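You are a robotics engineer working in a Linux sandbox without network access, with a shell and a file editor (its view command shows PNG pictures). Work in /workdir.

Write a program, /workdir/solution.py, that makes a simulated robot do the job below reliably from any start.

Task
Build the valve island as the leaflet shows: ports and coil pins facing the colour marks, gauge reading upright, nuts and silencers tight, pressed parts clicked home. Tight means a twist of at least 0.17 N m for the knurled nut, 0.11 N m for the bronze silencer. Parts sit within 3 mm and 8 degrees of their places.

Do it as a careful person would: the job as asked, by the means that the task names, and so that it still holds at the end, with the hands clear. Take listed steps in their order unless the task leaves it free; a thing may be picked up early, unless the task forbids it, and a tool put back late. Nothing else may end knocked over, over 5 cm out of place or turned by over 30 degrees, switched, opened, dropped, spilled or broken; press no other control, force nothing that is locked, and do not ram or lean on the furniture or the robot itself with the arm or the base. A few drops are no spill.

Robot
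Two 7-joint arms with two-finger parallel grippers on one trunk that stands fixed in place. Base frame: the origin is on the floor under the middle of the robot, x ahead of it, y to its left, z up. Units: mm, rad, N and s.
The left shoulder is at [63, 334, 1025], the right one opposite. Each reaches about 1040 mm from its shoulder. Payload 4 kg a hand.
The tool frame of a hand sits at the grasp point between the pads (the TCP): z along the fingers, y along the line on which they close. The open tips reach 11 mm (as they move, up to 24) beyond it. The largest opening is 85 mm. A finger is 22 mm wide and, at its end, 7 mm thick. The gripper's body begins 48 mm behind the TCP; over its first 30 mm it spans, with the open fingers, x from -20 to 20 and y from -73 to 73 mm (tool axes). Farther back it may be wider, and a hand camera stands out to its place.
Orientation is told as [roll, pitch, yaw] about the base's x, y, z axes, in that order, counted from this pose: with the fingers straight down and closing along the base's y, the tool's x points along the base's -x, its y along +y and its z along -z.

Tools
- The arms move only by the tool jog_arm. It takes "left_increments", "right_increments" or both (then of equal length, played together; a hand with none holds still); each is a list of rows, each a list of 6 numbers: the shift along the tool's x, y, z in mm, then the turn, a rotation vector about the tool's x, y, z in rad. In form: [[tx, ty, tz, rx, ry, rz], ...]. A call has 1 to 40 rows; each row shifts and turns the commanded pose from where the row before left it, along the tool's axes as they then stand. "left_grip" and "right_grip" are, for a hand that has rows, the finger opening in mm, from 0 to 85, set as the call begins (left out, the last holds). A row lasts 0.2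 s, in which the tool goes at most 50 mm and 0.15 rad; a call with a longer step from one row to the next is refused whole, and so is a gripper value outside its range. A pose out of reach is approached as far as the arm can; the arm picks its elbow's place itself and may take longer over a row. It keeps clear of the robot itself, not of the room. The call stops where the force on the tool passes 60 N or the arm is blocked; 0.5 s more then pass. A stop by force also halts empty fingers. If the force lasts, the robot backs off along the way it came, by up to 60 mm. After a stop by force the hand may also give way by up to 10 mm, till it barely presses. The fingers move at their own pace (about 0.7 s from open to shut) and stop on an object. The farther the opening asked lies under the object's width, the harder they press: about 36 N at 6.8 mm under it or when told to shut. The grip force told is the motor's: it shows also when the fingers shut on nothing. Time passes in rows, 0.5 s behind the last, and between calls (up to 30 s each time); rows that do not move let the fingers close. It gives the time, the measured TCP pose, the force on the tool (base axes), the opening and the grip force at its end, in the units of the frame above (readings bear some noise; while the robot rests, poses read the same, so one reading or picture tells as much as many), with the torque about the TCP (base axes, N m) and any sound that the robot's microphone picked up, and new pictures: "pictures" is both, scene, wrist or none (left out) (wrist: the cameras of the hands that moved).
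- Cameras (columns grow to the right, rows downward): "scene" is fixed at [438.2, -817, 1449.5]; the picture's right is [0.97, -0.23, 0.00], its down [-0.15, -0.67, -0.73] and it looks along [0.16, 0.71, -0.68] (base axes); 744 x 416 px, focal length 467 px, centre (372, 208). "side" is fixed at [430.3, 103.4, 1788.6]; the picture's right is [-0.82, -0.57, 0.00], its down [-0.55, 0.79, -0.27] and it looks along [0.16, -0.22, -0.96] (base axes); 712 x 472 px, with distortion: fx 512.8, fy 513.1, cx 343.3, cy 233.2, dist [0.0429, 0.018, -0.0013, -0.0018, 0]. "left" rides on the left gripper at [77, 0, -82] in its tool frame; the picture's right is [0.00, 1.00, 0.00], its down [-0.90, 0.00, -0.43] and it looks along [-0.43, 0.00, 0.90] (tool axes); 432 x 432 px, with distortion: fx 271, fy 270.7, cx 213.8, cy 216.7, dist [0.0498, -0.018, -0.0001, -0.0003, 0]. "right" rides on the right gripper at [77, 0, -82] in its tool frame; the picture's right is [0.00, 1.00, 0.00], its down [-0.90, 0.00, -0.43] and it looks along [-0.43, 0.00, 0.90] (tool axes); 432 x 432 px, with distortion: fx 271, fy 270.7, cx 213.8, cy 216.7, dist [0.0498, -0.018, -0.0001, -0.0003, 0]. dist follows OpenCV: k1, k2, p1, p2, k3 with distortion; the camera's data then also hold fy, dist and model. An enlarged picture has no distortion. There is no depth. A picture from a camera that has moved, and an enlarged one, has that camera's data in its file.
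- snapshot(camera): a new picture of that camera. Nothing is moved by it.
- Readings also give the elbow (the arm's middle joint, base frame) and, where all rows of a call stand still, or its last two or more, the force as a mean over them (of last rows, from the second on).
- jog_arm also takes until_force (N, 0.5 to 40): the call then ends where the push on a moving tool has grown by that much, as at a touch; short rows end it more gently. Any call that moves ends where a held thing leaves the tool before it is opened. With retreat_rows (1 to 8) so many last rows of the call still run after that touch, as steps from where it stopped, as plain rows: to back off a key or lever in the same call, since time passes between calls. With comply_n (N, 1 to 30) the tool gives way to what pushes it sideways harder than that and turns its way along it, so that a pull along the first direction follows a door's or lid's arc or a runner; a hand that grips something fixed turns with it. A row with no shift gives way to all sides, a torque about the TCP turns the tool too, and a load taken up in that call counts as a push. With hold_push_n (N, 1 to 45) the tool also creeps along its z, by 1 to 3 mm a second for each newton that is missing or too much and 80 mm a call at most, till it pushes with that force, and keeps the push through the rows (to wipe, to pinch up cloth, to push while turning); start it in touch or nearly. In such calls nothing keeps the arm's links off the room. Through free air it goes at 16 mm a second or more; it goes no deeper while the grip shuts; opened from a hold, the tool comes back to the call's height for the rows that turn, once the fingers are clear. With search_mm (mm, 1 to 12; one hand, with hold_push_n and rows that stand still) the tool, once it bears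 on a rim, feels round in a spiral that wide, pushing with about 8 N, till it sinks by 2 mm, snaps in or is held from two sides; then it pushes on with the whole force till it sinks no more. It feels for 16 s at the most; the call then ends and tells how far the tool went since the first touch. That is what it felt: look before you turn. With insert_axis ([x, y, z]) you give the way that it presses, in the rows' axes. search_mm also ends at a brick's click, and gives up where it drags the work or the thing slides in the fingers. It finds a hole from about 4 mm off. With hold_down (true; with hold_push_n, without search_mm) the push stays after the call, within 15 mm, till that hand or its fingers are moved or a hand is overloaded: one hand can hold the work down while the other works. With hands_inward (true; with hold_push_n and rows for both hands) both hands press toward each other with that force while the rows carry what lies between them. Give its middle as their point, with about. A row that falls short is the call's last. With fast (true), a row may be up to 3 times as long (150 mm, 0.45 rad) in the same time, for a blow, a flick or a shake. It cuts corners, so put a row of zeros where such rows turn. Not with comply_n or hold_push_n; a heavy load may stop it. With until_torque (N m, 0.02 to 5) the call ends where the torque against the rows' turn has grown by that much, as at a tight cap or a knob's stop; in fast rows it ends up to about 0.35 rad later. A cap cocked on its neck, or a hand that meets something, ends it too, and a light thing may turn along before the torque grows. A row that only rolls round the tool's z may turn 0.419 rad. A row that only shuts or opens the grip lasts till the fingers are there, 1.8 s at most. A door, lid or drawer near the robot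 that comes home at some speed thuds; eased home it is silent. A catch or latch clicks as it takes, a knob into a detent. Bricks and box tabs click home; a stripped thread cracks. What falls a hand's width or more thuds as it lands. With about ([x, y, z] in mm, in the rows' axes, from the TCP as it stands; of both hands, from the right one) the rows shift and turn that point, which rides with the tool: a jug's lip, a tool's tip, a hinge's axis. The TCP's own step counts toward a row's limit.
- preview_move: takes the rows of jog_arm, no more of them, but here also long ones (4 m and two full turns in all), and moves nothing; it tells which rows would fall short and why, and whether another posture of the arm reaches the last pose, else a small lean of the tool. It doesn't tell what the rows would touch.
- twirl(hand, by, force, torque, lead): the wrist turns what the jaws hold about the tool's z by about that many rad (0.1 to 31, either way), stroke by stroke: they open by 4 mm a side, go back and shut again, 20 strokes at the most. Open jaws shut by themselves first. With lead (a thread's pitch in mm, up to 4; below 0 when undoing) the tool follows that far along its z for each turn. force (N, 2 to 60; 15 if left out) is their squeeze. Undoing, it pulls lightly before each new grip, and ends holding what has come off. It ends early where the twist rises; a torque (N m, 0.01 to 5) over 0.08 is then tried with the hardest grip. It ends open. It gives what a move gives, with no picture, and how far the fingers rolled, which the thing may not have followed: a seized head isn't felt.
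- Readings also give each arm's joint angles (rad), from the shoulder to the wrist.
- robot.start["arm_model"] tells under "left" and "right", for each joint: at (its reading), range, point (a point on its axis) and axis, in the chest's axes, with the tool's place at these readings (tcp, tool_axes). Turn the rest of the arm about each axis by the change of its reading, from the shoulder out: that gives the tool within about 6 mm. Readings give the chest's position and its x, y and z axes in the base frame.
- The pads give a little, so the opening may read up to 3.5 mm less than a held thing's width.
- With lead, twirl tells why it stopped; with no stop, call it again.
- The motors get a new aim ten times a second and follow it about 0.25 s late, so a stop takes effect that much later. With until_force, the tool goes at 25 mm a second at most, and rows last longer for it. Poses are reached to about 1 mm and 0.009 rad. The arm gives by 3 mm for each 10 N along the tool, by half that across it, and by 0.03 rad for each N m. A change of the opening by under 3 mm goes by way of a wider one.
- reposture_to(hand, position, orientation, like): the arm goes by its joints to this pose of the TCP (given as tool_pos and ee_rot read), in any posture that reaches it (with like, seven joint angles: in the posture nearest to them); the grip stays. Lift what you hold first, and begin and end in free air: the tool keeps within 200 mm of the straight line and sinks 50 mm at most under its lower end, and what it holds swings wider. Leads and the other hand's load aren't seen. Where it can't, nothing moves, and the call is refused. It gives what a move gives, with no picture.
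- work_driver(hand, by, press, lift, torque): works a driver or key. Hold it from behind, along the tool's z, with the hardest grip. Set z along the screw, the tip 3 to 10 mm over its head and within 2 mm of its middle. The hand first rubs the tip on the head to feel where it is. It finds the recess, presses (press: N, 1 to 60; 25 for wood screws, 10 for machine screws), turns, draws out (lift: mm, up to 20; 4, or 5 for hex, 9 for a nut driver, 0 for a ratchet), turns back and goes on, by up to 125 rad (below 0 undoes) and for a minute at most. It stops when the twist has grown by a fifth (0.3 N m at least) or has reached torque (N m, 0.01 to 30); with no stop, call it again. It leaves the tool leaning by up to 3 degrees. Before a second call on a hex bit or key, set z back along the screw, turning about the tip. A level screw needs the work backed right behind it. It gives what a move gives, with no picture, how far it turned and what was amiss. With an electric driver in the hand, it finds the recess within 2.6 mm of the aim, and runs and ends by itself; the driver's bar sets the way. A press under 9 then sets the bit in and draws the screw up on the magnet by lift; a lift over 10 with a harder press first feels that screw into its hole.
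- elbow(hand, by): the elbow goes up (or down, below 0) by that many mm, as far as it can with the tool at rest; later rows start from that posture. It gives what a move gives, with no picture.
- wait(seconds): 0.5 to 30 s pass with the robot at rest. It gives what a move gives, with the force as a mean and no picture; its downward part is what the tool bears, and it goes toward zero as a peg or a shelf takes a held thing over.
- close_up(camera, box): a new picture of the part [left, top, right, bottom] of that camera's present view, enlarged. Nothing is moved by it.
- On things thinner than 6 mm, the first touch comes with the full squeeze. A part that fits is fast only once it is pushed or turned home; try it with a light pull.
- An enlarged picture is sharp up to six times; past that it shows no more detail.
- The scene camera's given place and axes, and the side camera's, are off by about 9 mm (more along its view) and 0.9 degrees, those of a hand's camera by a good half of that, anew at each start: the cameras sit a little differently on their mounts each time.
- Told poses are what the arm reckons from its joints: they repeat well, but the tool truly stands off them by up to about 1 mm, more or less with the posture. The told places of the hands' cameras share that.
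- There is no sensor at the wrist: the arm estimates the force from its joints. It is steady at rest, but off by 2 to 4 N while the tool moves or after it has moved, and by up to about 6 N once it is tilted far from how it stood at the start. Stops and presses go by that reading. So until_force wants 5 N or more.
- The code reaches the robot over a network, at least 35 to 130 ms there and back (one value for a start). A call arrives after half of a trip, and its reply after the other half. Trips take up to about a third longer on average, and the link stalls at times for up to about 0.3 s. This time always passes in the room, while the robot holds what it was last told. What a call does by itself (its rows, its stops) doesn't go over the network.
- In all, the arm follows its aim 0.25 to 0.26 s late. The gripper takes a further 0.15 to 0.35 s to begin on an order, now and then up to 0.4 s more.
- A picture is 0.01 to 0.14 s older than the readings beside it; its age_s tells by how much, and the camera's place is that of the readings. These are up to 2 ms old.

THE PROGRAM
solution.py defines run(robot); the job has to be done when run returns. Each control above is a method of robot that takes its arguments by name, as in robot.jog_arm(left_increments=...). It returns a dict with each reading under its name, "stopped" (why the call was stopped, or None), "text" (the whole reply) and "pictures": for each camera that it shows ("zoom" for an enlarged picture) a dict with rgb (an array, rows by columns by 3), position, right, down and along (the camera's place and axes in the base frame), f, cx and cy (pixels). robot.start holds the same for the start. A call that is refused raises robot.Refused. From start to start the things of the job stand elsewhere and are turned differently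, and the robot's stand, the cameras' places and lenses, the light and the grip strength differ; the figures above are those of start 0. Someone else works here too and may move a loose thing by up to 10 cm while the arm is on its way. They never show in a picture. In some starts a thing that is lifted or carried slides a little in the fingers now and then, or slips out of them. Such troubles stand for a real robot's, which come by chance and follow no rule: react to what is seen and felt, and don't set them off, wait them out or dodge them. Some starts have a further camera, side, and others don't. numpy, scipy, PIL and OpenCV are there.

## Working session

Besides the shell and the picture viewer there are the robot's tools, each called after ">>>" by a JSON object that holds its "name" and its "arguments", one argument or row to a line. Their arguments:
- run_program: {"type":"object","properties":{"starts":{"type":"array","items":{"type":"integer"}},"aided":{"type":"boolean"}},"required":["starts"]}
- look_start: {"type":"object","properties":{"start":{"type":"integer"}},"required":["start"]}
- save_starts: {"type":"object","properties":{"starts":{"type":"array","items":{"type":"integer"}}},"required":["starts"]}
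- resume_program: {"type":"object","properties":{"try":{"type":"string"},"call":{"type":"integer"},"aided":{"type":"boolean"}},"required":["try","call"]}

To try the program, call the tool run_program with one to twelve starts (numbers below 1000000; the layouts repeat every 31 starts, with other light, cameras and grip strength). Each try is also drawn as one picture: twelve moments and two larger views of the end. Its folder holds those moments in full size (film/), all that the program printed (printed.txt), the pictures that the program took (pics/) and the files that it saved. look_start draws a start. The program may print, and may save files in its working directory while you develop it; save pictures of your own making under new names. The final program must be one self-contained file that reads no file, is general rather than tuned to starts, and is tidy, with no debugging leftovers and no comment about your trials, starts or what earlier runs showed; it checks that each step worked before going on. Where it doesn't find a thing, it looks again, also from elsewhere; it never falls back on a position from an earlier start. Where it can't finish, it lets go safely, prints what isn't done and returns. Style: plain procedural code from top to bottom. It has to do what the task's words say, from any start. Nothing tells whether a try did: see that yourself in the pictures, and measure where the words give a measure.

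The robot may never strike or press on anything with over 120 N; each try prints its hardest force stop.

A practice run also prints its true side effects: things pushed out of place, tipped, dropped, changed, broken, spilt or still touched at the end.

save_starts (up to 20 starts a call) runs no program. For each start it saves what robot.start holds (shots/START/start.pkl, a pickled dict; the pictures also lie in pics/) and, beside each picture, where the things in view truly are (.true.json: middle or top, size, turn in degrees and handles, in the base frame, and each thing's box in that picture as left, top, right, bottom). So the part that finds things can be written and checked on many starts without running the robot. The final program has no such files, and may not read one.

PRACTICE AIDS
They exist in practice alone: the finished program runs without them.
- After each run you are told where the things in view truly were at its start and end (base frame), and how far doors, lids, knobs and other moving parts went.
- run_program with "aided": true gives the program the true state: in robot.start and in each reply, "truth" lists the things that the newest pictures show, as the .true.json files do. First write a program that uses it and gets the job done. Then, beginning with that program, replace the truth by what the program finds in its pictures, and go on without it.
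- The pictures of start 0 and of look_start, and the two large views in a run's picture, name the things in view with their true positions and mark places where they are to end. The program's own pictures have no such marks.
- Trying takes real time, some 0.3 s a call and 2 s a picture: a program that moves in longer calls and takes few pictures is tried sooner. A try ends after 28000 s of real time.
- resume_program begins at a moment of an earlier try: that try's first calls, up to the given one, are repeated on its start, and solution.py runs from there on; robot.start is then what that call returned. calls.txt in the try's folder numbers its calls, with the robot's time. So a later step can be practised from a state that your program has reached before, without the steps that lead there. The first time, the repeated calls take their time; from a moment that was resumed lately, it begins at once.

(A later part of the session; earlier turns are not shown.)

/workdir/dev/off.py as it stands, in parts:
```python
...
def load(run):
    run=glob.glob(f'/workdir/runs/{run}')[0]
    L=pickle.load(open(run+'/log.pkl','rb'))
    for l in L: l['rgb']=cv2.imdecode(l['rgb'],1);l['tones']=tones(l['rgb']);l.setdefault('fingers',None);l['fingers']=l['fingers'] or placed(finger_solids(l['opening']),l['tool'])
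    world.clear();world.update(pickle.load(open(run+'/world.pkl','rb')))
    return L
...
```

```bash
cd /workdir && cat src/60_planning.py src/70_looking.py
```

```text
# ---------------------------------------------------------------- room to move

MAP_CORNER = np.array([250.0, -800.0])
MAP_SIZE = (850, 1500)                      # cells of 1 mm
MARGINS = (1, 2, 4, 7, 11, 16)


def draw_heights(heights, solids):
    """Raises a map of heights to the tops of the solids."""
    for body in solids:
        low = np.clip(np.floor(body["corners"][:, :2].min(0) - MAP_CORNER), 0, MAP_SIZE).astype(int)
        high = np.clip(np.ceil(body["corners"][:, :2].max(0) - MAP_CORNER) + 1, 0, MAP_SIZE).astype(int)
        cells = np.dstack(np.mgrid[low[0]:high[0], low[1]:high[1]]) + MAP_CORNER
        upward = body["normals"][:, 2] + 1e-6
        levels = (body["offsets"] - cells @ body["normals"][:, :2].T) / upward
        top, bottom = levels[..., upward > 0].min(2), levels[..., upward < 0].max(2)
        patch = heights[low[0]:high[0], low[1]:high[1]]
        patch[:] = np.maximum(patch, np.where(top > bottom, top, 0))
    return heights


def map_terrain(without=None):
    """Maps how high things stand on the bench, once for each margin round them."""
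    if "fixed heights" not in world:
        fixed = fixtures() + placed(SCREW_TABS + [WALL], world["bench"]) + placed([LEAFLET_FOOT], world["leaflet"])
        world["fixed heights"] = draw_heights(np.full(MAP_SIZE, BENCH_HEIGHT, np.float32), fixed)
    heights = draw_heights(world["fixed heights"].copy(),
                           [body for part in world["parts"] if part is not without for body in solids_of(part)])
    layers = []
    for before, margin in zip((0,) + MARGINS, MARGINS):
        heights = cv2.dilate(heights, disc(margin - before))
        layers.append(heights + 1 + 0.4 * margin)
    world["terrain"] = np.array(layers)


def skin(solids, spacing):
    """Points all over bodies that have four corners below and four above."""
    points = []
    for body in solids:
        cube = body["corners"][[0, 1, 3, 2, 4, 5, 7, 6]].reshape(2, 2, 2, 3)
        for axis in range(3):
            first, last = np.moveaxis(cube, axis, 0)
            count = int(np.ceil(norm(last - first, axis=-1).max() / spacing)) + 1
            cube = np.linspace(first, last, count, axis=axis)
        outer = np.pad(np.zeros(np.subtract(cube.shape[:3], 2), bool), 1, constant_values=True)
        points.append(cube[outer])
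    return np.vstack(points)


@lru_cache(maxsize=None)
def hand_cloud(opening):
    """Points on the hand in the tool's frame, each with the least margin that it has to keep."""
    fingers = finger_solids(opening)
    half = len(fingers) // 2
    groups = [skin(fingers[:2] + fingers[half:half + 2], 6), skin(fingers[2:half] + fingers[half + 2:], 10),
              np.vstack([skin(HAND_BOXES, 18), HAND_RINGS])]
    return np.vstack(groups), np.repeat([0, 1, 3], [len(group) for group in groups])


def depth_in_terrain(poses, points, layers):
    """How deep the deepest of the points lies in the terrain, for each pose."""
    spots = points @ poses[:, :3, :3].transpose(0, 2, 1) + poses[:, None, :3, 3]
    cells = np.clip(spots[..., :2] - MAP_CORNER + 0.5, 0, np.subtract(MAP_SIZE, 1)).astype(int)
    return (world["terrain"][layers, cells[..., 0], cells[..., 1]] - spots[..., 2]).max(1)


def crowding(poses, opening):
    """A cost for how little room the hand has at each pose; infinite where it has none."""
    points, layers = hand_cloud(opening)
    costs = np.full(len(poses), np.inf)
    left = np.flatnonzero(depth_in_terrain(poses, points[::9], layers[::9]) < 0)
    for extra, cost in enumerate((5.0, 1.5, 0.0)):
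        left = left[depth_in_terrain(poses[left], points, layers + extra) < 0]
        costs[left] = cost
    return costs


def strain(hand, poses, rise=70.0):
    """A cost for how awkward each pose is to reach and to rise from; infinite where out of reach."""
    stretch = np.maximum(*(norm(wrist(poses) + [0, 0, z] - shoulder(hand), axis=-1) for z in (0, rise)))
    turned = abs(wrapped(heading_of(poses) - bearing(hand, wrist(poses))))
    crossed = np.maximum(-SIDE[hand] * wrist(poses)[..., 1], 0)
    costs = (np.maximum(stretch - 620, 0) / 60) ** 2 + (turned / 80) ** 2 + (crossed / 120) ** 2
    return np.where((stretch > 300) & (stretch < 712) & (turned < 150) & (crossed < 200), costs, np.inf)


def route(hand, start, end, opening, load=None):
    """Poses that lead the hand, and the points of its load, from start to end over all that is between."""
    points = hand_cloud(round(opening))[0]
    points = points if load is None else np.vstack([points, load])
    front = world["bench"][0, 3] - 40
    options = []
    for stops in ([start, end], [start, *(shift(min(front - pose[0, 3], 0)) @ pose for pose in (start, end)), end]):
        path = np.array(path_through(hand, stops, 10.0, 0.08))
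        ends = np.minimum(*(norm(path[:, :2, 3] - pose[:2, 3], axis=1) + 60 * norm(path[:, :3, :3] - pose[:3, :3], axis=(1, 2))
                            for pose in (start, end)))
        layers = np.clip(ends // 8, 0, 4).astype(int)[:, None]
        height = np.max(path[:, 2, 3] + depth_in_terrain(path, points, layers)) + 15
        raised = [shift(z=max(height - pose[2, 3], 0)) @ pose for pose in stops]
        options.append((max(height, min(start[2, 3], end[2, 3])) + 40 * len(stops), raised + [end]))
    return min(options, key=lambda option: option[0])[1]


def in_reach(hand, poses):
    """Asks the robot whether the tool can go through the poses."""
    for mm in (60.0, 120.0, 250.0, 500.0):
        rows = rows_through(hand, poses, mm, mm / 300)
        if len(rows) <= 40:
            break
    try:
        return "every row is in reach" in command("preview_move", **{hand + "_increments": rows})["text"]
    except world["robot"].Refused:
        return False


# ---------------------------------------------------------------- grasps

def grasp_table(kind):
    """All ways to hold a part: the tool's pose in the part's frame, the width held, and a cost."""
    grasps = []
    for (x, tip_z), headings, width, cost in HOLDS[kind.split()[-1]]:
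        for heading in headings:
            for lean in range(-50, 61, 10):
                best = float(np.clip(lean / 5, -5, 5))
                z = max(tip_z, 2.8 + 11 * abs(np.sin(np.radians(lean))))
                for ahead in sorted({best, -1.5 * np.sign(lean), 7.0 * np.sign(lean + 1)}):
                    axes = shift(x) @ turn("z", heading)
                    grasps.append({"tool": axes @ aimed([ahead, 0, z], 0, lean) @ shift(z=-fingertip(width)),
                                   "axes": axes, "width": width,
                                   "cost": cost + ((lean - 15) / 28) ** 2 + abs(ahead - best) / 4})
    return grasps


def symmetries(kind):
    """The turns that leave a part as it was."""
    step = {"nut": 10, "silencer": 10, "coupling": 10, "plate": 180}.get(kind, 360)
    return np.array([turn("z", angle) for angle in range(0, 360, step)])


def stances(kind, pose, wider=0.0, sweep=0):
    """For each hand and grasp of a part at a pose: the least cost, the tool's pose and the opening.

    The fingers open by 'wider' more than usual, and the hand keeps room to turn by 'sweep' degrees.
    """
    grasps = GRASPS[kind]
    tools = pose @ symmetries(kind)[None] @ np.array([grasp["tool"] for grasp in grasps])[:, None]
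    widths = np.array([grasp["width"] for grasp in grasps])
    strains = np.array([strain(hand, tools) for hand in HANDS])
    usable = np.isfinite(strains).any(0) & (tools[..., 2, 2] < -0.45) & (abs(tools[..., 2, 1]) < 0.6)
    room, openings = np.full(usable.shape, np.inf), np.zeros(usable.shape)
    for width in np.unique(widths):
        chosen = usable & (widths == width)[:, None]
        if chosen.any():
            choices = np.minimum(width + wider + np.array(list(GAPS)), 85)
            costs = np.array([crowding(tools[chosen] @ shift(z=fingertip(width) - fingertip(opening)), opening) + cost
                              for opening, cost in zip(choices, GAPS.values())])
            costs[:, np.isinf(costs[-1])] = np.inf
            room[chosen], openings[chosen] = costs.min(0), choices[costs.argmin(0)]
    costs = np.max([np.roll(strains + room, step, 2) for step in range(sweep // 10 + 1)], 0)
    rows, best = np.arange(len(grasps)), costs.argmin(2)
    return {"cost": costs.min(2), "tool": tools[rows, best], "opening": openings[rows, best]}


def leg_costs(kind, first, second):
    return first["cost"] + second["cost"] + second["beyond"] + [grasp["cost"] for grasp in GRASPS[kind]]


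def free_spots():
    """The roomiest places in front of the manifold: to the left, in the middle and to the right."""
    taken = world["terrain"][0] > BENCH_HEIGHT + 3
    x, y = np.mgrid[:MAP_SIZE[0], :MAP_SIZE[1]] + MAP_CORNER[:, None, None]
    taken |= x < world["bench"][0, 3] - 240
    room = np.minimum(cv2.distanceTransform(np.uint8(~taken), cv2.DIST_L2, 3), 75)
    spots = []
    for middle in (220, 0, -220):
        cell = np.argmax(room - 0.12 * np.hypot(x - 520, 0.7 * (y - middle)) - 1000 * (room < 48))
        spots.append((x.flat[cell], y.flat[cell]))
    return spots


def stopovers(kind, upright, targets):
    """Adds places on the bench from where a part can be taken anew, each with the cost of what follows."""
    rests = [rest for rest in attitudes(kind, upright, 30) if upright or abs(rest[2, 2]) < 0.1]
    if kind == "gauge" and upright:
        rests = [turn("z", heading) for heading in range(0, 360, 60)]
    for spot in free_spots():
        for rest in rests:
            stop = stances(kind, settled(kind, shift(*spot) @ rest @ shift(*-middle_of(kind)), BENCH_HEIGHT))
            stop["beyond"] = REGRASP_COST + min(leg_costs(kind, stop, target).min() for target in targets)
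            targets.append(stop)


def best_legs(kind, sources, targets):
    costs = np.array([[leg_costs(kind, source, target) for target in targets] for source in sources])
    order = np.argsort(costs, axis=None)[:60]
    return [{"cost": costs[s, t, h, g], "hand": HANDS[h], "grasp": GRASPS[kind][g], "last": t == 0,
             "from": sources[s]["tool"][h, g], "opening": sources[s]["opening"][h, g],
             "to": targets[t]["tool"][h, g], "release": targets[t]["opening"][h, g]}
            for s, t, h, g in zip(*np.unravel_index(order, costs.shape)) if np.isfinite(costs[s, t, h, g])]


def plan_legs(part, goal, thorough=True):
    """Ways to carry a part to its goal, or else to where it can be taken anew; the best first."""
    kind = part["kind"]
    map_terrain(part)
    sources = [stances(kind, part["pose"])]
    targets = [{**stances(kind, goal, sweep=FIRST_TURN * (kind in THREADS)), "beyond": 0.0}]
    legs = best_legs(kind, sources, targets)
    if not thorough or (legs and legs[0]["cost"] < REGRASP_COST + 2):
        return legs
    stopovers(kind, True, targets)
    legs = best_legs(kind, sources, targets)
    if not legs or legs[0]["cost"] > REGRASP_COST + 8:
        # Fingers that close on a part somewhat askew square it up.
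        middle = centre_of(part)
        for skew in (-30, -15, 15, 30):
            source = stances(kind, shift(*middle) @ turn("z", skew) @ shift(*-middle) @ part["pose"], 0.55 * abs(skew))
            sources.append({**source, "cost": source["cost"] + abs(skew) / 5})
        legs = best_legs(kind, sources, targets)
    if not legs:
        stopovers(kind, False, targets)
        legs = best_legs(kind, sources, targets)
    return legs


GAPS = {14.0: 0.0, 9.0: 0.7, 5.0: 2.5}        # how much wider than the part the fingers open, and the cost
REGRASP_COST = 6.0
# Where a part can be held: (x, height of the fingertips), the tool's headings, the width, a cost.
HOLDS = {"valve": [((-3, 8), (0, 180), 30.0, 0.0), ((8, 40), range(0, 360, 15), 9.0, 3.0)],
         "plate": [((0, 3), (0,), 30.0, 0.0), ((0, 3), (90,), 60.0, 1.0)],
         "coil": [((-1, 10), (0, 180), 22.0, 0.0), ((-1, 21), (0, 180), 22.0, 3.0), ((-7, 6), (90, 270), 38.0, 6.0)],
         "nut": [((0, 3), (0,), 24.0, 0.0)],
         "silencer": [((0, 21), (0,), 19.0, 0.0), ((0, 35), (0,), 18.0, 3.0)],
         "coupling": [((0, 27), (0,), 23.0, 0.0), ((0, 37), (0,), 23.0, 3.0)],
         "gauge": [((0, 26), range(0, 360, 15), 40.0, 0.0)]}
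GRASPS = {kind: grasp_table(kind) for kind in SOLIDS}
# ---------------------------------------------------------------- looking round

def travel(hand, pose, opening=None, load=None):
    """Takes the hand over everything on the bench to a pose."""
    width = max(float(reading(hand, "width")), opening or 0)
    return move(hand, *route(hand, tool_pose(hand), pose, min(width, 85), load), grip=opening)


def park(hand):
    if error_to(hand, rest_pose(hand))[0] > 20:
        (travel if "terrain" in world else move)(hand, rest_pose(hand))


def make_room_for(hand):
    park(HANDS[hand == HANDS[0]])


def find_manifold():
    """The manifold's rough pose, looked for from one place after another."""
    for hand, x, y in (("left", 660, -40), ("right", 660, -40), ("left", 560, 100), ("right", 560, -150)):
        make_room_for(hand)
        move(hand, viewpoint([x, y, BENCH_HEIGHT + MANIFOLD_HEIGHT], 330, -20 * SIDE[hand]), grip=85)
        score, pose = spot_manifold(photograph(hand))
        if score > 0.4:
            return pose
    raise RuntimeError("the manifold was not found")


def calibrate(hand, manifold):
    """Finds how the hand's camera sits on its mount. Gives the manifold's pose as this arm reckons it."""
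    make_room_for(hand)
    side, pictures = SIDE[hand], []
    for farther in (0, 30):
        for y, distance, heading, lean in ((-50, 200, -20, 27), (40, 180, -65, 30), (0, 270, -35, 35),
                                           (30, 220, -20, 50), (50, 190, 25, 40), (110, 200, -5, 27)):
            move(hand, viewpoint(apply(manifold, [0, y * side, 0]), distance + farther, heading * side, lean), grip=85)
            pictures.append(photograph(hand))
        error, pose, misfit = solve_mount(pictures, manifold)
        if misfit < 0.7:
            world["mount error"][hand] = error
            return pose
    raise RuntimeError(f"the {hand} hand's camera could not make out the manifold")


def survey_views(hand, variant=0):
    """Pictures of the hand's half of the bench. Each variant looks from other places."""
    make_room_for(hand)
    dx, dy, heading = ((0, 0, 0), (45, -75, 0), (-10, 60, -30))[variant % 3]
    pictures = []
    for x, y in ((30, 120), (-210, 120), (-210, 390), (30, 390)):
        point = apply(world["manifold"][hand], [x + dx, (y + dy) * SIDE[hand] - 40, -MANIFOLD_HEIGHT])
        views = [viewpoint(point, 310, heading * SIDE[hand], lean) for lean in (CAMERA_LEAN, 33, 40)]
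        view = next((view for view in views if np.isfinite(strain(hand, view, 0))), views[0])
        if "terrain" in world:
            travel(hand, view, 85)
        else:
            move(hand, view, grip=85)
        pictures.append(photograph(hand))
    return pictures


def read_survey(pictures):
    """Takes stock of the standing parts first, and looks for lying ones while any are lacking."""
    for picture in pictures:
        take_stock(picture, thorough=False)
    for picture in pictures:
        if any(len(parts_of(kind)) < COUNT[kind] for kind in SOLIDS):
            take_stock(picture)
    map_terrain()


def get_bearings():
    """Finds the manifold, the leaflet and the loose parts."""
    for hand in HANDS:
        park(hand)
    manifold, pictures = find_manifold(), []
    for hand in HANDS:
        manifold = world["manifold"][hand] = calibrate(hand, manifold)
        pictures += survey_views(hand)
    world["bench"] = twist(np.mean([untwist(pose) for pose in world["manifold"].values()], 0))
    world["leaflet"] = find_leaflet(pictures)
    read_survey(pictures)
    for kind in SOLIDS:
        if world["searches"] < 2 and len(parts_of(kind)) < COUNT[kind]:
            search_bench(kind)


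def search_bench(kind):
    """Looks the bench over anew, from other places than before, till all parts of a kind are known."""
    world["searches"] += 1
    map_terrain()
    for hand in sorted(HANDS, key=lambda hand: -error_to(hand, rest_pose(hand))[0]):
        if len(parts_of(kind)) < COUNT[kind]:
            read_survey(survey_views(hand, world["searches"]))


def look_at(hand, point, heading, distance=200.0, radius=None, own=None):
    """Brings the camera to where it has a clear view of a point, and takes a picture."""
    make_room_for(hand)
    map_terrain()
    choices = [(turned, lean, farther) for turned in range(-180, 180, 15) for lean in (10, 20, 30, 40, 50)
               for farther in (0, 50, 100)]
    views = np.array([viewpoint(point, distance + farther, heading + turned, lean) for turned, lean, farther in choices])
    costs = np.array([abs(turned) / 25 + abs(lean - 27) / 12 + farther / 40 for turned, lean, farther in choices])
    costs += 0.5 * strain(hand, views, 0) + 3 * crowding(shift(z=-15) @ views, 85)
    screens = screens_near(point, own)
    targets = point + np.array([[9, 9, 3], [9, -9, 3], [-9, 9, 3], [-9, -9, 3]])
    for index in np.flatnonzero(np.isfinite(costs)):
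        costs[index] += 2 * hidden(targets, (views[index] @ CAMERA_MOUNT)[:3, 3], screens).sum()
    for index in np.argsort(costs)[:8]:
        if np.isfinite(costs[index]) and in_reach(hand, [views[index]]):
            travel(hand, views[index], 85)
            break
    return photograph(hand) if radius is None else photograph(hand, point, radius)
```

```bash
cd /workdir && cat src/80_handling.py src/90_job.py dev/hooks.py dev/off.py dev/ed.py dev/lg.sh
```

```text
# ---------------------------------------------------------------- taking and carrying

def feel_way(hand, poses, force, mm=3.0):
    """Moves slowly through the poses, till the push on the tool grows by a force."""
    return jog(hand, rows_through(hand, poses, mm) + still(1), until_force=force)


def raised(hand, mm):
    return shift(z=mm) @ tool_pose(hand)


def set_fingers(hand, opening):
    jog(hand, still(1), opening)


def holds(hand, grasp):
    return abs(reading(hand, "width") - grasp["width"]) < 3.5


def let_go(hand, opening, rise):
    set_fingers(hand, opening)
    world["load"] = None
    move(hand, raised(hand, rise), within=25)


def pick_up(part, leg):
    """Takes a loose part, after a last look from just above it. Tells whether it is in the hand."""
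    hand, kind = leg["hand"], part["kind"]
    above = corners_of(solids_of(part))[:, 2].max() - apply(leg["from"], [0, 0, 24])[2] + 18
    map_terrain()
    if not travel(hand, shift(z=above) @ leg["from"], leg["opening"]):
        return False
    middle = centre_of(part)
    picture = photograph(hand, middle, 55)
    spin = 0 if kind in ROUND and abs(part["pose"][2, 2]) > 0.99 else 8
    pose, edges, _ = fit_edges(picture, SOLIDS[kind], part["pose"], picture["fingers"] + screens_near(middle, part),
                               shift(*middle), [5, 5, 0, 0, 0, spin])
    correction = pose @ inv(part["pose"])
    note("confirm", kind, edges, apply(correction, middle) - middle)
    if edges < 0.36 or norm(apply(correction, middle) - middle) > 5:
        return False
    part["pose"], tool = pose, correction @ leg["from"]
    for _ in range(2):
        feel_way(hand, [shift(z=max(tool_pose(hand)[2, 3] - tool[2, 3] - 3, 0)) @ tool, tool], 10, 5.0)
        if error_to(hand, tool)[0] < 2.5:
            set_fingers(hand, 0)
            if holds(hand, leg["grasp"]):
                forget(part)
                world["load"] = {"hand": hand, "kind": kind, "grasp": leg["grasp"], "held": leg["grasp"]["tool"]}
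                return True
            break
    let_go(hand, leg["opening"], above)
    return False


def load_pose():
    return tool_pose(world["load"]["hand"]) @ inv(world["load"]["held"])


def carry(pose):
    """Carries the held part to a pose. Tells whether it is there, and still in the hand."""
    load = world["load"]
    map_terrain()
    points = apply(inv(load["held"]), np.vstack([body["edges"][::4, :3] for body in SOLIDS[load["kind"]]]))
    return travel(load["hand"], pose @ load["held"], load=points) and holds(load["hand"], load["grasp"])


def sight_load(picture):
    """Finds how the part now sits between the fingers. Tells whether it was made out."""
    load = world["load"]
    kind, pose = load["kind"], load_pose()
    frame = pose @ load["grasp"]["axes"]
    frame[:3, 3] = apply(picture["tool"], [0, 0, 12])
    play = [3, 0.6, 1.2, 0.5, 4, 4 if load["grasp"]["width"] < 10 else 0.5]

    def fitted(x, z, angle, reaches=(3.0, 1.5, 0.8)):
        guess = frame @ shift(x, 0, z) @ turn("y", angle) @ inv(frame) @ pose
        return fit_edges(picture, SOLIDS[kind], guess, picture["fingers"], frame, play, reaches)[:2]

    best = fitted(0, 0, 0)
    change = untwist(inv(frame) @ best[0] @ inv(pose) @ frame)
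    if best[1] < 0.55 or norm(change[:3]) > 1.5 or norm(change[3:]) > 0.05:
        slides = [(x, z, angle) for x in (-6, 0, 6) for z in (0, -4, -8) for angle in (-24, -12, 0, 12, 24)]
        slides.sort(key=lambda slide: -fitted(*slide, (3.0,))[1])
        other = max((fitted(*slide) for slide in slides[:6]), key=lambda fit: fit[1])
        best = other if other[1] > best[1] + 0.04 else best
    e=untwist(inv(frame) @ best[0] @ inv(pose) @ frame);note("in hand", kind, best[1], e[:3], np.degrees(e[3:]))
    if best[1] < 0.33:
        return False
    load["held"] = inv(read_needle(picture, best[0]) if kind == "gauge" else best[0]) @ picture["tool"]
    return True


def ease_off(hand, free_force):
    """Backs up till the tool no longer presses down."""
    push = reading(hand, "contact_force")[2] - free_force
    if push > 4:
        jog(hand, rows_through(hand, [raised(hand, 0.3 * (push - 2))], 3.0) + still(1))


def put_down(pose, opening):
    """Stands the held part on the bench."""
    load = world["load"]
    hand, kind = load["hand"], load["kind"]
    if not carry(shift(z=25) @ pose):
        return
    sight_load(photograph(hand, apply(tool_pose(hand), [0, 0, 15]), 55))
    move(hand, shift(z=12) @ pose @ load["held"])
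    free_force = reading(hand, "contact_force")[2]
    feel_way(hand, [shift(z=-2) @ pose @ load["held"]], 6, 2.0)
    ease_off(hand, free_force)
    add_part(kind, pose, False)
    let_go(hand, opening, 70)


def add_part(kind, pose, fitted):
    part = {"kind": kind, "pose": pose, "level": apply(pose, corners_of(SOLIDS[kind]))[:, 2].min(),
            "score": 1.0 if fitted else SURE_SCORE, "share": 0.7, "range": 400.0, "fitted": fitted}
    world["parts"].append(part)
    return part


# ---------------------------------------------------------------- fitting

def sight_manifold(picture, hand, place):
    """The manifold's pose as the arm reckons it in its present posture, from what shows round a place."""
    manifold = world["manifold"][hand]
    fitted = [part for part in world["parts"] if part["fitted"]]
    solids = [body for body in LANDMARKS if norm(body["corners"][0, :2] - place[:2]) < 85]
    for part in fitted:
        if norm(np.subtract(part["place"], place)[:2]) < 85:
            solids += [moved(body, part["place"]) for body in SOLIDS[part["kind"]]]
    screens = picture["fingers"] + placed(SOLIDS[world["load"]["kind"]], load_pose())
    pose, edges, share = fit_edges(picture, solids, manifold, screens, manifold @ shift(*place),
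                                   [1.5, 1.5, 0.4, 0, 0, 0.2], (2.5, 1.5, 0.8))
    note("manifold", edges, share, apply(pose, place) - apply(manifold, place))
    return pose if edges > 0.35 else manifold


def lead_in(place):
    """Sets the held part on its pins, stem or port. Gives its goal and whether it clicked, or None."""
    load = world["load"]
    hand, kind = load["hand"], load["kind"]
    rim, entered = ENTRY[kind.split()[-1]]
    goal = world["manifold"][hand] @ shift(*place)
    for _ in range(3):
        aside = apply(turn("z", heading_of(goal @ load["held"])), [-20, 0, 0])
        hover = shift(*aside[:2], rim + 18) @ goal
        map_terrain()
        points = np.vstack([hand_cloud(round(load["grasp"]["width"]))[0], apply(inv(load["held"]), corners_of(SOLIDS[kind]))])
        hover = shift(z=max(depth_in_terrain((hover @ load["held"])[None], points, 2)[0] + 5, 0)) @ hover
        if not carry(hover):
            return None
        picture = photograph(hand, apply(tool_pose(hand), [0, 0, 25]), 68)
        if not sight_load(picture):
            return None
        goal = sight_manifold(picture, hand, place) @ shift(*place)
        above = load_pose()[2, 3] - goal[2, 3]
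        if not move(hand, shift(z=above) @ goal @ load["held"], shift(z=rim + 5) @ goal @ load["held"], mm=20, within=0.7):
            return None
        load["free force"] = reading(hand, "contact_force")[2]
        note("above", untwist(inv(goal) @ load_pose()))
        heard = feel_way(hand, [raised(hand, -rim - 8)], 6)["text"]
        note("touch", untwist(inv(goal) @ load_pose()))
        if load_pose()[2, 3] - goal[2, 3] > entered and holds(hand, load["grasp"]) and "snap" not in heard:
            heard += jog(hand, still(3), hold_push_n=8, search_mm=3, insert_axis=(-tool_pose(hand)[2, :3]).tolist())["text"]
            note("search", untwist(inv(goal) @ load_pose()))
        if not holds(hand, load["grasp"]):
            return None
        if load_pose()[2, 3] - goal[2, 3] < entered or "snap" in heard:
            return goal, "snap" in heard
        if feel_way(hand, [raised(hand, 15)], 25, 5.0)["stopped"] and load_pose()[2, 3] - goal[2, 3] < rim:
            return goal, False
    return None


def press_home(hand, goal, clicked):
    """Presses the held part till it clicks. Without a click, a light pull tells whether it is fast."""
    for force in (18, 15):
        if not clicked:
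            clicked = "snap" in feel_way(hand, [raised(hand, -15)], force, 2.0)["text"]
            note("press", clicked, untwist(inv(goal) @ load_pose()))
    ease_off(hand, world["load"]["free force"])
    if clicked:
        return True
    seated = tool_pose(hand)
    feel_way(hand, [raised(hand, 8)], 8, 1.5)
    fast = tool_pose(hand)[2, 3] - seated[2, 3] < 2.5
    feel_way(hand, [seated if fast else raised(hand, 15)], 10)
    return fast


def wrench_pose(seat, heading, height, x=0.0, y=0.0):
    """The tool round a screwed part, with its fingertips at a height above the part's seat."""
    return seat @ turn("z", heading) @ aimed([3 + x, y, height], 0, 25) @ shift(z=-fingertip(24))


def roll_down(hand, seat, heading, thread, rounds):
    """Spins a part down its thread: each pad in turn strokes past it, as a thumb and a finger would."""
    move(hand, wrench_pose(seat, heading, thread["rolling"]), mm=10)
    lap = [wrench_pose(seat, heading, thread["rolling"], side * x, -4 * side) for side in (1, -1) for x in (-12, 12)]
    rows = rows_of([tool_pose(hand), *lap * rounds, wrench_pose(seat, heading, thread["rolling"])])
    jog(hand, still(2) + rows + still(1), thread["opening"])


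def tighten_once(hand, seat, heading, thread):
    """One stroke with the hardest grip. Tells whether the part stood fast against enough twist."""
    set_fingers(hand, 33)
    poses = [wrench_pose(seat, heading + angle, thread["tightening"], 2) for angle in (24, 8, -8, -24)]
    move(hand, poses[0], within=1.0)
    set_fingers(hand, 0)
    widths = [reading(hand, "width")]
    for first, second in zip(poses, poses[1:]):
        jog(hand, rows_of(path_through(hand, [first, second], 10.0, 0.1)) + still(1))
        widths.append(reading(hand, "width"))
    loaded = moment_about(hand, seat)
    set_fingers(hand, 33)
    twisted = loaded - moment_about(hand, seat)
    note("stroke", np.array(widths), twisted)
    # The pads only ride over the part's corners, and so open and shut, once it no longer turns along.
    return np.ptp(widths) > 0.6 and min(widths) > 18 and twisted > 1.2 * thread["twist"]


def moment_about(hand, seat):
    arm = tool_pose(hand)[:3, 3] - seat[:3, 3]
    return reading(hand, "moment")[2] + np.cross(arm / 1000, reading(hand, "contact_force"))[2]


def screw_home(hand, kind, seat):
    """Starts the held part's thread, spins it down and tightens it. Tells whether it is tight."""
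    thread, start = THREADS[kind], tool_pose(hand)
    jog(hand, rows_of([seat @ turn("z", -angle) @ inv(seat) @ start for angle in np.linspace(0, FIRST_TURN, 7)]))
    ease_off(hand, world["load"]["free force"])
    let_go(hand, 33, 30)
    headings = np.arange(-90, 91, 10)
    sweeps = np.array([[wrench_pose(seat, heading + angle, thread["tightening"]) for heading in headings]
                       for angle in (-24, 0, 24)])
    heading = headings[sum(strain(hand, poses, 0) + np.minimum(crowding(poses, 33), 20) for poses in sweeps).argmin()]
    move(hand, shift(z=35) @ wrench_pose(seat, heading, thread["rolling"]), wrench_pose(seat, heading, thread["rolling"]), mm=20)
    tight = False
    for rounds in (thread["rounds"], 0, 0, 6, 0, 0, 12, 0, 0):
        if rounds:
            roll_down(hand, seat, heading, thread, rounds)
        tight = tighten_once(hand, seat, heading, thread)
        if tight:
            break
    move(hand, raised(hand, 50))
    return tight


def sits_right(picture, kind, goal, own=None):
    """A part's pose near its goal, or None if it isn't there; and whether that is close enough."""
    middle = apply(goal, middle_of(kind))
    spin = 0 if kind in ROUND else 5
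    pose, edges, _ = fit_edges(picture, SOLIDS[kind], goal, picture["fingers"] + screens_near(middle, own),
                               shift(*middle), [2, 2, 1, 1, 1, spin], (3.0, 2.0, 1.0))
    pose = read_needle(picture, pose) if kind == "gauge" else pose
    error = untwist(inv(goal) @ pose)
    note("sits", kind, edges, error[:3], np.degrees(error[3:]))
    return (pose, norm(error[:3]) < 3 and np.degrees(norm(error[3:])) < 6) if edges > 0.35 else (None, False)


def fit_load(place, opening):
    """Fits the held part at its place, lets go and looks at it. Tells whether that step is done."""
    hand, kind = world["load"]["hand"], world["load"]["kind"]
    led = lead_in(place)
    if led is None:
        return False
    goal, clicked = led
    if kind in THREADS:
        fast = screw_home(hand, kind, goal)
    elif kind == "coil":
        fast = True
        ease_off(hand, world["load"]["free force"])
        let_go(hand, opening, 50)
    else:
        fast = press_home(hand, goal, clicked)
        if not fast:
            return False
        let_go(hand, opening, 80)
    picture = look_at(hand, apply(goal, middle_of(kind)), heading_of(tool_pose(hand)), 180, 55)
    pose, right = sits_right(picture, kind, goal)
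    if right and fast:
        add_part(kind, world["bench"] @ shift(*place), True)["place"] = place
    elif pose is not None:
        add_part(kind, pose, False)
    return right and fast
# ---------------------------------------------------------------- the job

def loose(kind):
    return [part for part in parts_of(kind) if not part["fitted"]]


def choose_part(kind, goal):
    """The loose part of a kind that is easiest to bring to the goal."""
    def effort(part):
        legs = plan_legs(part, goal, thorough=False)
        return (legs[0]["cost"] if legs else 20) + 8 * part.get("misses", 0) + 10 * (part["score"] < SURE_SCORE)

    return loose(kind)[0] if len(loose(kind)) == 1 else min(loose(kind), key=effort)


def fetch(kind, goal):
    """Looks closely at a loose part and picks it up. Gives the plan that it followed, or None."""
    part = choose_part(kind, goal)
    spot, misses = centre_of(part), part.get("misses", 0)
    legs = plan_legs(part, goal)
    hand = legs[0]["hand"] if legs else HANDS[int(spot[1] < 0)]
    heading = heading_of(legs[0]["from"]) if legs else bearing(hand, spot)
    take_stock(look_at(hand, spot, heading + (0, 40, -40)[misses % 3], own=part))
    part = min(loose(kind), key=lambda part: norm(centre_of(part) - spot), default=None)
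    if part is None or norm(centre_of(part) - spot) > 40:
        return None
    part["misses"] = misses + 1
    for leg in plan_legs(part, goal)[2 * max(misses - 1, 0):]:
        hand = leg["hand"]
        make_room_for(hand)
        if in_reach(hand, [shift(z=70) @ leg["from"], leg["from"], shift(z=70) @ leg["from"],
                           shift(z=60) @ leg["to"], leg["to"]]):
            note("leg", kind, leg, part)
            return leg if pick_up(part, leg) else None
    return None


def clear_hand():
    """Stands a part that is still held on the bench; looks for one that has slipped out."""
    load = world["load"]
    hand, kind = load["hand"], load["kind"]
    if reading(hand, "width") > 4:
        map_terrain()
        spot = min(free_spots(), key=lambda spot: norm(spot - tool_pose(hand)[:2, 3]))
        load["grasp"] = {**load["grasp"], "width": float(reading(hand, "width"))}
        put_down(settled(kind, shift(*spot - load_pose()[:2, 3]) @ load_pose(), BENCH_HEIGHT), load["grasp"]["width"] + 14)
    if world["load"] and reading(hand, "width") > 4:
        raise RuntimeError(f"the {kind} could not be carried on")
    if world["load"]:
        world["load"] = None
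        below = np.r_[apply(tool_pose(hand), [0, 0, 15])[:2], BENCH_HEIGHT + 15]
        move(hand, raised(hand, max(900 - tool_pose(hand)[2, 3], 0)), within=25)
        take_stock(look_at(hand, below, bearing(hand, below), 280))


def do_step(kind, place):
    """Brings one part to its place and fits it, trying anew after any mishap."""
    goal, searches = world["bench"] @ shift(*place), 0
    for _ in range(12):
        while not loose(kind):
            if searches == 3:
                raise RuntimeError(f"no loose {kind} was found")
            searches += 1
            search_bench(kind)
        leg = fetch(kind, goal)
        if leg is None:
            continue
        if not leg["last"]:
            put_down(leg["to"] @ inv(leg["grasp"]["tool"]), leg["release"])
        elif fit_load(place, leg["release"]):
            return
        if world["load"]:
            clear_hand()
    raise RuntimeError(f"the {kind} could not be fitted")


def run(robot):
    world.clear()
    world.update({"robot": robot, "reading": robot.start, "lens": robot.start["pictures"], "manifold": {},
                  "mount error": {hand: np.eye(4) for hand in HANDS}, "parts": [], "load": None, "searches": 0})
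    steps = list(STEPS)
    try:
        get_bearings()
        while steps:
            do_step(*steps[0])
            steps.pop(0)
        print("The valve island is built.")
    except (RuntimeError, robot.Refused) as trouble:
        print(f"Stopped: {trouble}. Not fitted: {', '.join(kind for kind, _ in steps)}.")
    for hand in HANDS:
        park(hand)
import pickle, time, sys, traceback, os
LOG=[];_f=open('log.txt','w');SNAP={}
def log(*a):
    print(*a,file=_f);_f.flush()
np.set_printoptions(suppress=True,precision=2,linewidth=200)
_command=command;_N=[0];TRUTH=[None];_T0=time.time();EV=[]
def command(name,**k):
    t=time.time();_N[0]+=1;r=_command(name,**k)
    if r.get('truth'): TRUTH[0]=r['truth']
    h=k.get('hand') or ('left' if 'left_increments' in k else 'right')
    ex=[l[:160] for l in r['text'].split('\n') if not l.startswith(('left_','right_','chest','clock')) and 'joints allow' not in l]
    op={a.replace('_increments',''):(len(b) if 'incr' in a else np.round(b,1).tolist()) for a,b in k.items() if a not in('camera','box','hand')}
    fr=[f.name for f in traceback.extract_stack()[-7:-1] if f.name not in ('jog','run','<module>','do_step','main','photograph')][-3:]
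    if 'left_tool_pos' in r:
        log(f'  #{_N[0]}','/'.join(fr),op,'t',r['clock'],r[h+'_tool_pos'],hl(tool_pose(h)),'F',r[h+'_contact_force'],'M',r[h+'_moment'][2],'w',r[h+'_width'],r[h+'_finger_force'],'q',np.round(r[h+'_joint angles'],1),'el',round(r[h+'_elbow'][2]),'STOP' if r['stopped'] else '',ex or '')
        if r['stopped'] and 'until_force' not in k and 'search_mm' not in k: EV.append(f"#{_N[0]} {r['stopped'][:50]}")
    else: log(f'  #{_N[0]}','/'.join(fr),name,f'pic{len(LOG)}' if name=='close_up' else ex[:2])
    return r
def hl(T): h=heading_of(T);return f"{h:.0f}/{np.degrees(np.arcsin((turn('z',-h)@T)[0,2])):.0f}"
def note(*a):
    if a[0]=='leg':
        l,p=a[2:];a=('LEG',a[1],l['hand'],f"c{l['cost']:.1f} w{l['grasp']['width']:.0f} o{l['opening']:.0f}/{l['release']:.0f} {hl(l['from'])}>{hl(l['to'])}",'' if l['last'] else 'STAGE',p['pose'][:3,3],f"tilt{tilt_of(p['pose']):.0f} score{p['score']:.2f}")
        NL[0]+=1
    log('>>',*[round(float(x),2) if isinstance(x,float) else x for x in a])
NL=[0]
_photo=photograph
def state(): return pickle.dumps({k:v for k,v in world.items() if k not in('robot','lens','reading','terrain','fixed heights')})
def photograph(hand,point=None,radius=0.0):
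    p=_photo(hand,point,radius)
    q=dict(p,hand=hand,call=_N[0],tag=traceback.extract_stack()[-2].name,truth=TRUTH[0],opening=float(reading(hand,'width')),state=state());q.pop('tones');q.pop('fingers');q['rgb']=cv2.imencode('.png',q['rgb'])[1]
    LOG.append(q);return p
def dump():
    pickle.dump(LOG,open('log.pkl','wb'));pickle.dump(SNAP,open('snap.pkl','wb'))
    open('world.pkl','wb').write(state())
_do_step=do_step
def do_step(kind,place):
    i=STEPS.index((kind,place));SNAP[i]=(_N[0],state(),{h:{k:(np.zeros((432,1)) if k=='rgb' else world['lens'][h][k]) for k in('rgb','f','cx','cy')} for h in HANDS})
    log(f'== STEP {i} {kind} call {_N[0]} t {world["reading"]["clock"]} real {time.time()-_T0:.0f} parts {len(world["parts"])}')
    if i==STOP_AT[0]: raise RuntimeError('dev stop')
    n=NL[0];_do_step(kind,place)
    if NL[0]-n>1: EV.append(f'{i}{kind}x{NL[0]-n}')
STOP_AT=[99]
_run=run
def run(robot):
    try: _run(robot)
    finally: dump();print(f't {world["reading"]["clock"]:.0f} real {time.time()-_T0:.0f} cpu {time.process_time():.0f}',EV)
import sys,pickle,glob,json,time;sys.path.insert(0,'/workdir/dev')
from lib import *
import lib
from mont import mont
np.set_printoptions(suppress=True,precision=2,linewidth=200)
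def load(run):
    run=glob.glob(f'/workdir/runs/{run}')[0]
    L=pickle.load(open(run+'/log.pkl','rb'))
    for l in L: l['rgb']=cv2.imdecode(l['rgb'],1);l['tones']=tones(l['rgb']);l.setdefault('fingers',None);l['fingers']=l['fingers'] or placed(finger_solids(l['opening']),l['tool'])
    world.clear();world.update(pickle.load(open(run+'/world.pkl','rb')))
    return L
def truth(s):
    th={}
    for f in glob.glob(f'/workdir/shots/{s}/pics/*.true.json'):
        for t in json.load(open(f))['things']: th[(t['name'],tuple(t['centre']))]=t
    return list(th.values())
def tri(*o):
    A=np.zeros((3,3));b=np.zeros(3)
    for p,u,v in o:
        C=p['camera'];d=unit(C[:3,:3]@np.r_[(np.array([u,v])-p['centre'])/p['f'],1]);M=np.eye(3)-np.outer(d,d);A+=M;b+=M@C[:3,3]
    return np.linalg.solve(A,b)

def draw(p,items,scale=1,im=None):
    im=cv2.resize(p['rgb'],None,fx=scale,fy=scale,interpolation=cv2.INTER_CUBIC)
    for sol,P in items:
        for u,v in (project(p,outline(p,sol,P,[])[0])+.5)*scale-.5: cv2.circle(im,(int(round(u*8)),int(round(v*8))),3,(255,0,255),-1,cv2.LINE_AA,3)
    return im
NAMES={'solenoid coil':'coil','knurled nut':'nut','blanking plate':'plate','bronze silencer':'silencer','air coupling':'coupling'}
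def tpose(t):
    k=NAMES.get(t['name'],t['name'])
    return k,shift(t['centre'][0],t['centre'][1],t['foot_top_z'][0])@turn('z',t['yaw']+90)@shift(4 if 'valve' in k else 7 if k=='coil' else 0)
def rep(p,*pairs):
    p='/workdir/'+p;s=open(p).read()
    for a,b in zip(pairs[::2],pairs[1::2]):
        assert s.count(a)==1,(s.count(a),a)
        s=s.replace(a,b)
    open(p,'w').write(s)
def func(p,name,new):
    import re
    p='/workdir/'+p;s=open(p).read()
    m=re.search(r'^def '+name+r'\(.*?(?=\n\n\n|\Z)',s,re.S|re.M);assert m,name
    s=s[:m.start()]+new.strip('\n')+s[m.end():]
    open(p,'w').write(re.sub(r'\n{4,}','\n\n\n',s).strip('\n')+'\n')
#!/bin/bash
# lg.sh run from to
awk -v a=$2 -v b=$3 '/^  #/{n=substr($1,2)+0} n>=a&&n<=b' runs/$1/log.txt | sed -E 's/ q \[[^]]*\]//; s/[{}]//g; s/'"'"'//g; s/, /,/g' | tr -s ' ' | cut -c1-${4:-230}
```

```bash
cd /workdir && ls runs/012_start1 runs/012_start1/film && cat runs/012_start1/printed.txt | head -20 && grep -n "== STEP" runs/012_start1/log.txt && python3 -c "
import pickle
s=pickle.load(open('shots/0/start.pkl','rb'))
print(s.keys())
import json
print(s['arm_model'])"
```

```text
runs/012_start1:
calls.txt
film
film.png
log.pkl
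log.txt
pics
printed.txt
snap.pkl
solution.py
world.pkl

runs/012_start1/film:
00_0s.png
01_35s.png
02_79s.png
03_115s.png
04_167s.png
05_237s.png
06_334s.png
07_465s.png
08_645s.png
09_757s.png
10_894s.png
11_1059s.png
Stopped: the coupling could not be fitted. Not fitted: coupling.
t 1059 real 1496 cpu 244 ['8coilx2', '#232 stopped in row 7 (left hand): the held thing left ', '9nutx2', '#513 stopped in row 7 (right hand): the held thing left']
46:== STEP 0 red valve call 45 t 62.9 real 79 parts 17
72:== STEP 1 yellow valve call 63 t 96.1 real 116 parts 17
97:== STEP 2 green valve call 80 t 118.6 real 148 parts 17
123:== STEP 3 blue valve call 98 t 144.1 real 182 parts 17
149:== STEP 4 plate call 116 t 174.9 real 224 parts 17
174:== STEP 5 coil call 133 t 196.3 real 254 parts 17
200:== STEP 6 coil call 151 t 223.9 real 291 parts 17
225:== STEP 7 coil call 168 t 245.0 real 317 parts 17
252:== STEP 8 coil call 187 t 275.6 real 356 parts 17
298:== STEP 9 nut call 222 t 338.1 real 442 parts 17
383:== STEP 10 nut call 293 t 466.8 real 633 parts 17
453:== STEP 11 nut call 351 t 573.0 real 787 parts 17
495:== STEP 12 nut call 384 t 640.2 real 880 parts 17
543:== STEP 13 silencer call 422 t 710.3 real 981 parts 17
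584:== STEP 14 silencer call 454 t 772.2 real 1061 parts 17
624:== STEP 15 gauge call 485 t 826.5 real 1124 parts 17
652:== STEP 16 coupling call 504 t 853.2 real 1165 parts 17
dict_keys(['stopped', 'text', 'clock', 'left_tool_pos', 'left_ee_rot', 'left_contact_force', 'left_moment', 'left_width', 'left_finger_force', 'left_joint angles', 'left_elbow', 'right_tool_pos', 'right_ee_rot', 'right_contact_force', 'right_moment', 'right_width', 'right_finger_force', 'right_joint angles', 'right_elbow', 'chest position', 'chest axes', 'pictures', 'arm_model'])
{'left': {'at': [0.70895, 0.3365, -0.08378, 1.51041, 0.02775, 1.29503, 2.34537], 'range': [[-3.05433, 3.05433], [-2.19911, 2.19911], [-3.05433, 3.05433], [0.03491, 2.53073], [-3.05433, 3.05433], [-2.04204, 2.04204], [-3.05433, 3.05433]], 'point': [[60.0, 330.0, -128.4], [63.5, 334.1, 0.0], [120.4, 293.7, 198.6], [168.6, 244.0, 397.3], [304.4, 96.1, 340.9], [375.6, 23.2, 312.2], [375.4, 22.8, 144.7]], 'axis': [[0.0, 0.0, -1.0], [0.6511, 0.759, 0.0], [0.2506, -0.215, 0.9439], [0.7088, 0.7049, -0.0276], [0.6733, -0.6877, -0.2715], [0.7144, 0.6998, -0.001], [-0.0001, -0.0012, -1.0]], 'slides': [False, False, False, False, False, False, False], 'tcp': [375.4, 22.7, 2.7], 'tool_axes': [[-1.0, -0.0005, 0.0001], [-0.0005, 1.0, -0.0012], [-0.0001, -0.0012, -1.0]]}, 'right': {'at': [-0.82484, 0.63757, -1.53659, 1.58284, 0.63879, 1.53955, 2.41501], 'range': [[-3.05433, 3.05433], [-2.19911, 2.19911], [-3.05433, 3.05433], [0.03491, 2.53073], [-3.05433, 3.05433], [-2.04204, 2.04204], [-3.05433, 3.05433]], 'point': [[60.0, -330.0, -128.4], [56.1, -333.6, 0.0], [136.4, -430.0, 169.0], [218.0, -518.0, 341.9], [370.6, -375.8, 339.4], [449.7, -305.4, 336.2], [449.8, -305.3, 168.8]], 'axis': [[0.0, 0.0, 1.0], [0.7344, 0.6787, 0.0], [-0.404,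 0.4372, -0.8035], [-0.52, 0.6129, 0.5949], [-0.7477, -0.6634, 0.03], [-0.6637, 0.748, -0.0012], [-0.0018, 0.0001, 1.0]], 'slides': [False, False, False, False, False, False, False], 'tcp': [450.1, -305.3, 26.7], 'tool_axes': [[-1.0, 0.0008, -0.0018], [0.0008, 1.0, -0.0001], [0.0018, -0.0001, -1.0]]}}
```

```bash
cd /workdir && awk '/^  #/{n=substr($1,2)+0} n>=508&&n<=530' runs/012_start1/log.txt | cut -c1-330
```

```text
  #508 fetch/in_reach preview_move ['every row is in reach']
>> LEG coupling right c1.6 w23 o37/37 -70/20>10/20  [ 733.06 -299.56  740.  ] tilt0 score0.45
  #509 pick_up/travel/move {'right': 3, 'right_grip': 37.0} t 863.1 [730.9, -295.8, 832.9] -70/20 F [1.8, -1.9, -0.6] M 0.06 w 37.2 0.1 q [-0.2  1.3 -1.3  0.9 -1.6 -1.6  1.2] el 1133  
  #510 fetch/pick_up close_up pic92
>> confirm coupling 0.75 [ 0.34  0.3  -0.  ]
  #511 fetch/pick_up/feel_way {'right': 11, 'until_force': 10} t 866.0 [732.2, -295.7, 789.1] -70/20 F [-1.0, -2.5, 0.5] M 0.16 w 37.2 0.0 q [-0.2  1.4 -1.3  0.9 -1.6 -1.6  1.2] el 1107  
  #512 fetch/pick_up/set_fingers {'right': 1, 'right_grip': 0.0} t 867.1 [732.1, -295.6, 789.3] -70/20 F [-0.8, -2.6, 0.0] M 0.09 w 23.2 38.9 q [-0.2  1.4 -1.3  0.9 -1.6 -1.6  1.2] el 1107  
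  #513 carry/travel/move {'right': 17} t 869.2 [726.8, -281.6, 846.3] -51/17 F [0.1, -3.3, -1.3] M -0.01 w 0.0 30.6 q [-0.2  1.3 -1.4  1.  -1.6 -1.6  1.5] el 1143 STOP ['stopped in row 7 (right hand): the held thing left the tool; the commanded pose is now the measured one']
  #514 clear_hand/move {'right': 3} t 870.3 [726.7, -282.2, 899.9] -51/17 F [-1.1, -1.8, -0.7] M 0.13 w 0.0 30.6 q [-0.2  1.2 -1.4  1.  -1.6 -1.7  1.5] el 1172  
  #515 clear_hand/look_at/in_reach preview_move ['every row is in reach']
  #516 look_at/travel/move {'right': 12, 'right_grip': 85.0} t 873.5 [682.0, -287.8, 924.5] 4/30 F [1.5, -2.1, -0.5] M 0.06 w 85.2 0.1 q [-0.6  1.2 -1.6  1.7 -1.5 -1.3  2.1] el 1180  
  #517 clear_hand/look_at close_up pic93
  #518 fetch/look_at/in_reach preview_move ['every row is in reach']
  #519 look_at/travel/move {'right': 4, 'right_grip': 85.0} t 881.7 [726.9, -320.9, 840.8] 1/30 F [0.5, -2.1, -0.8] M 0.02 w 85.2 0.2 q [-0.6  1.4 -1.5  1.6 -1.4 -1.2  2.1] el 1121  
  #520 fetch/look_at close_up pic94
  #521 fetch/look_at/in_reach preview_move ['right hand would fall short: row 6 (row 6: joint 7 at its end (1 is at the shoulder); short by 5.0 mm and 0.122 rad; another posture of the arm reaches the last']
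  #522 fetch/look_at/in_reach preview_move ['right hand would fall short: row 6 (row 6: joint 7 at its end (1 is at the shoulder); short by 5.0 mm and 0.122 rad; another posture of the arm reaches the last']
  #523 fetch/look_at/in_reach preview_move ['every row is in reach']
  #524 look_at/travel/move {'right': 7, 'right_grip': 85.0} t 895.9 [732.6, -337.4, 841.8] 26/30 F [1.3, -1.3, -0.4] M 0.0 w 85.2 0.0 q [-0.7  1.4 -1.6  1.5 -1.5 -1.1  2.8] el 1089  
  #525 fetch/look_at close_up pic95
  #526 fetch/look_at/in_reach preview_move ['every row is in reach']
  #527 look_at/travel/move {'right': 15, 'right_grip': 85.0} t 912.2 [737.5, -293.6, 841.4] -39/30 F [0.5, -2.5, -1.0] M 0.24 w 85.2 0.1 q [-0.3  1.3 -1.4  1.3 -1.4 -1.5  1.4] el 1146  
  #528 fetch/look_at close_up pic96
  #529 fetch/look_at/in_reach preview_move ['every row is in reach']
  #530 look_at/travel/move {'right': 10, 'right_grip': 85.0} t 927.4 [728.4, -320.2, 841.3] 1/30 F [0.3, -1.7, -1.3] M 0.1 w 85.2 0.2 q [-0.6  1.3 -1.5  1.6 -1.4 -1.2  2.1] el 1130  
```

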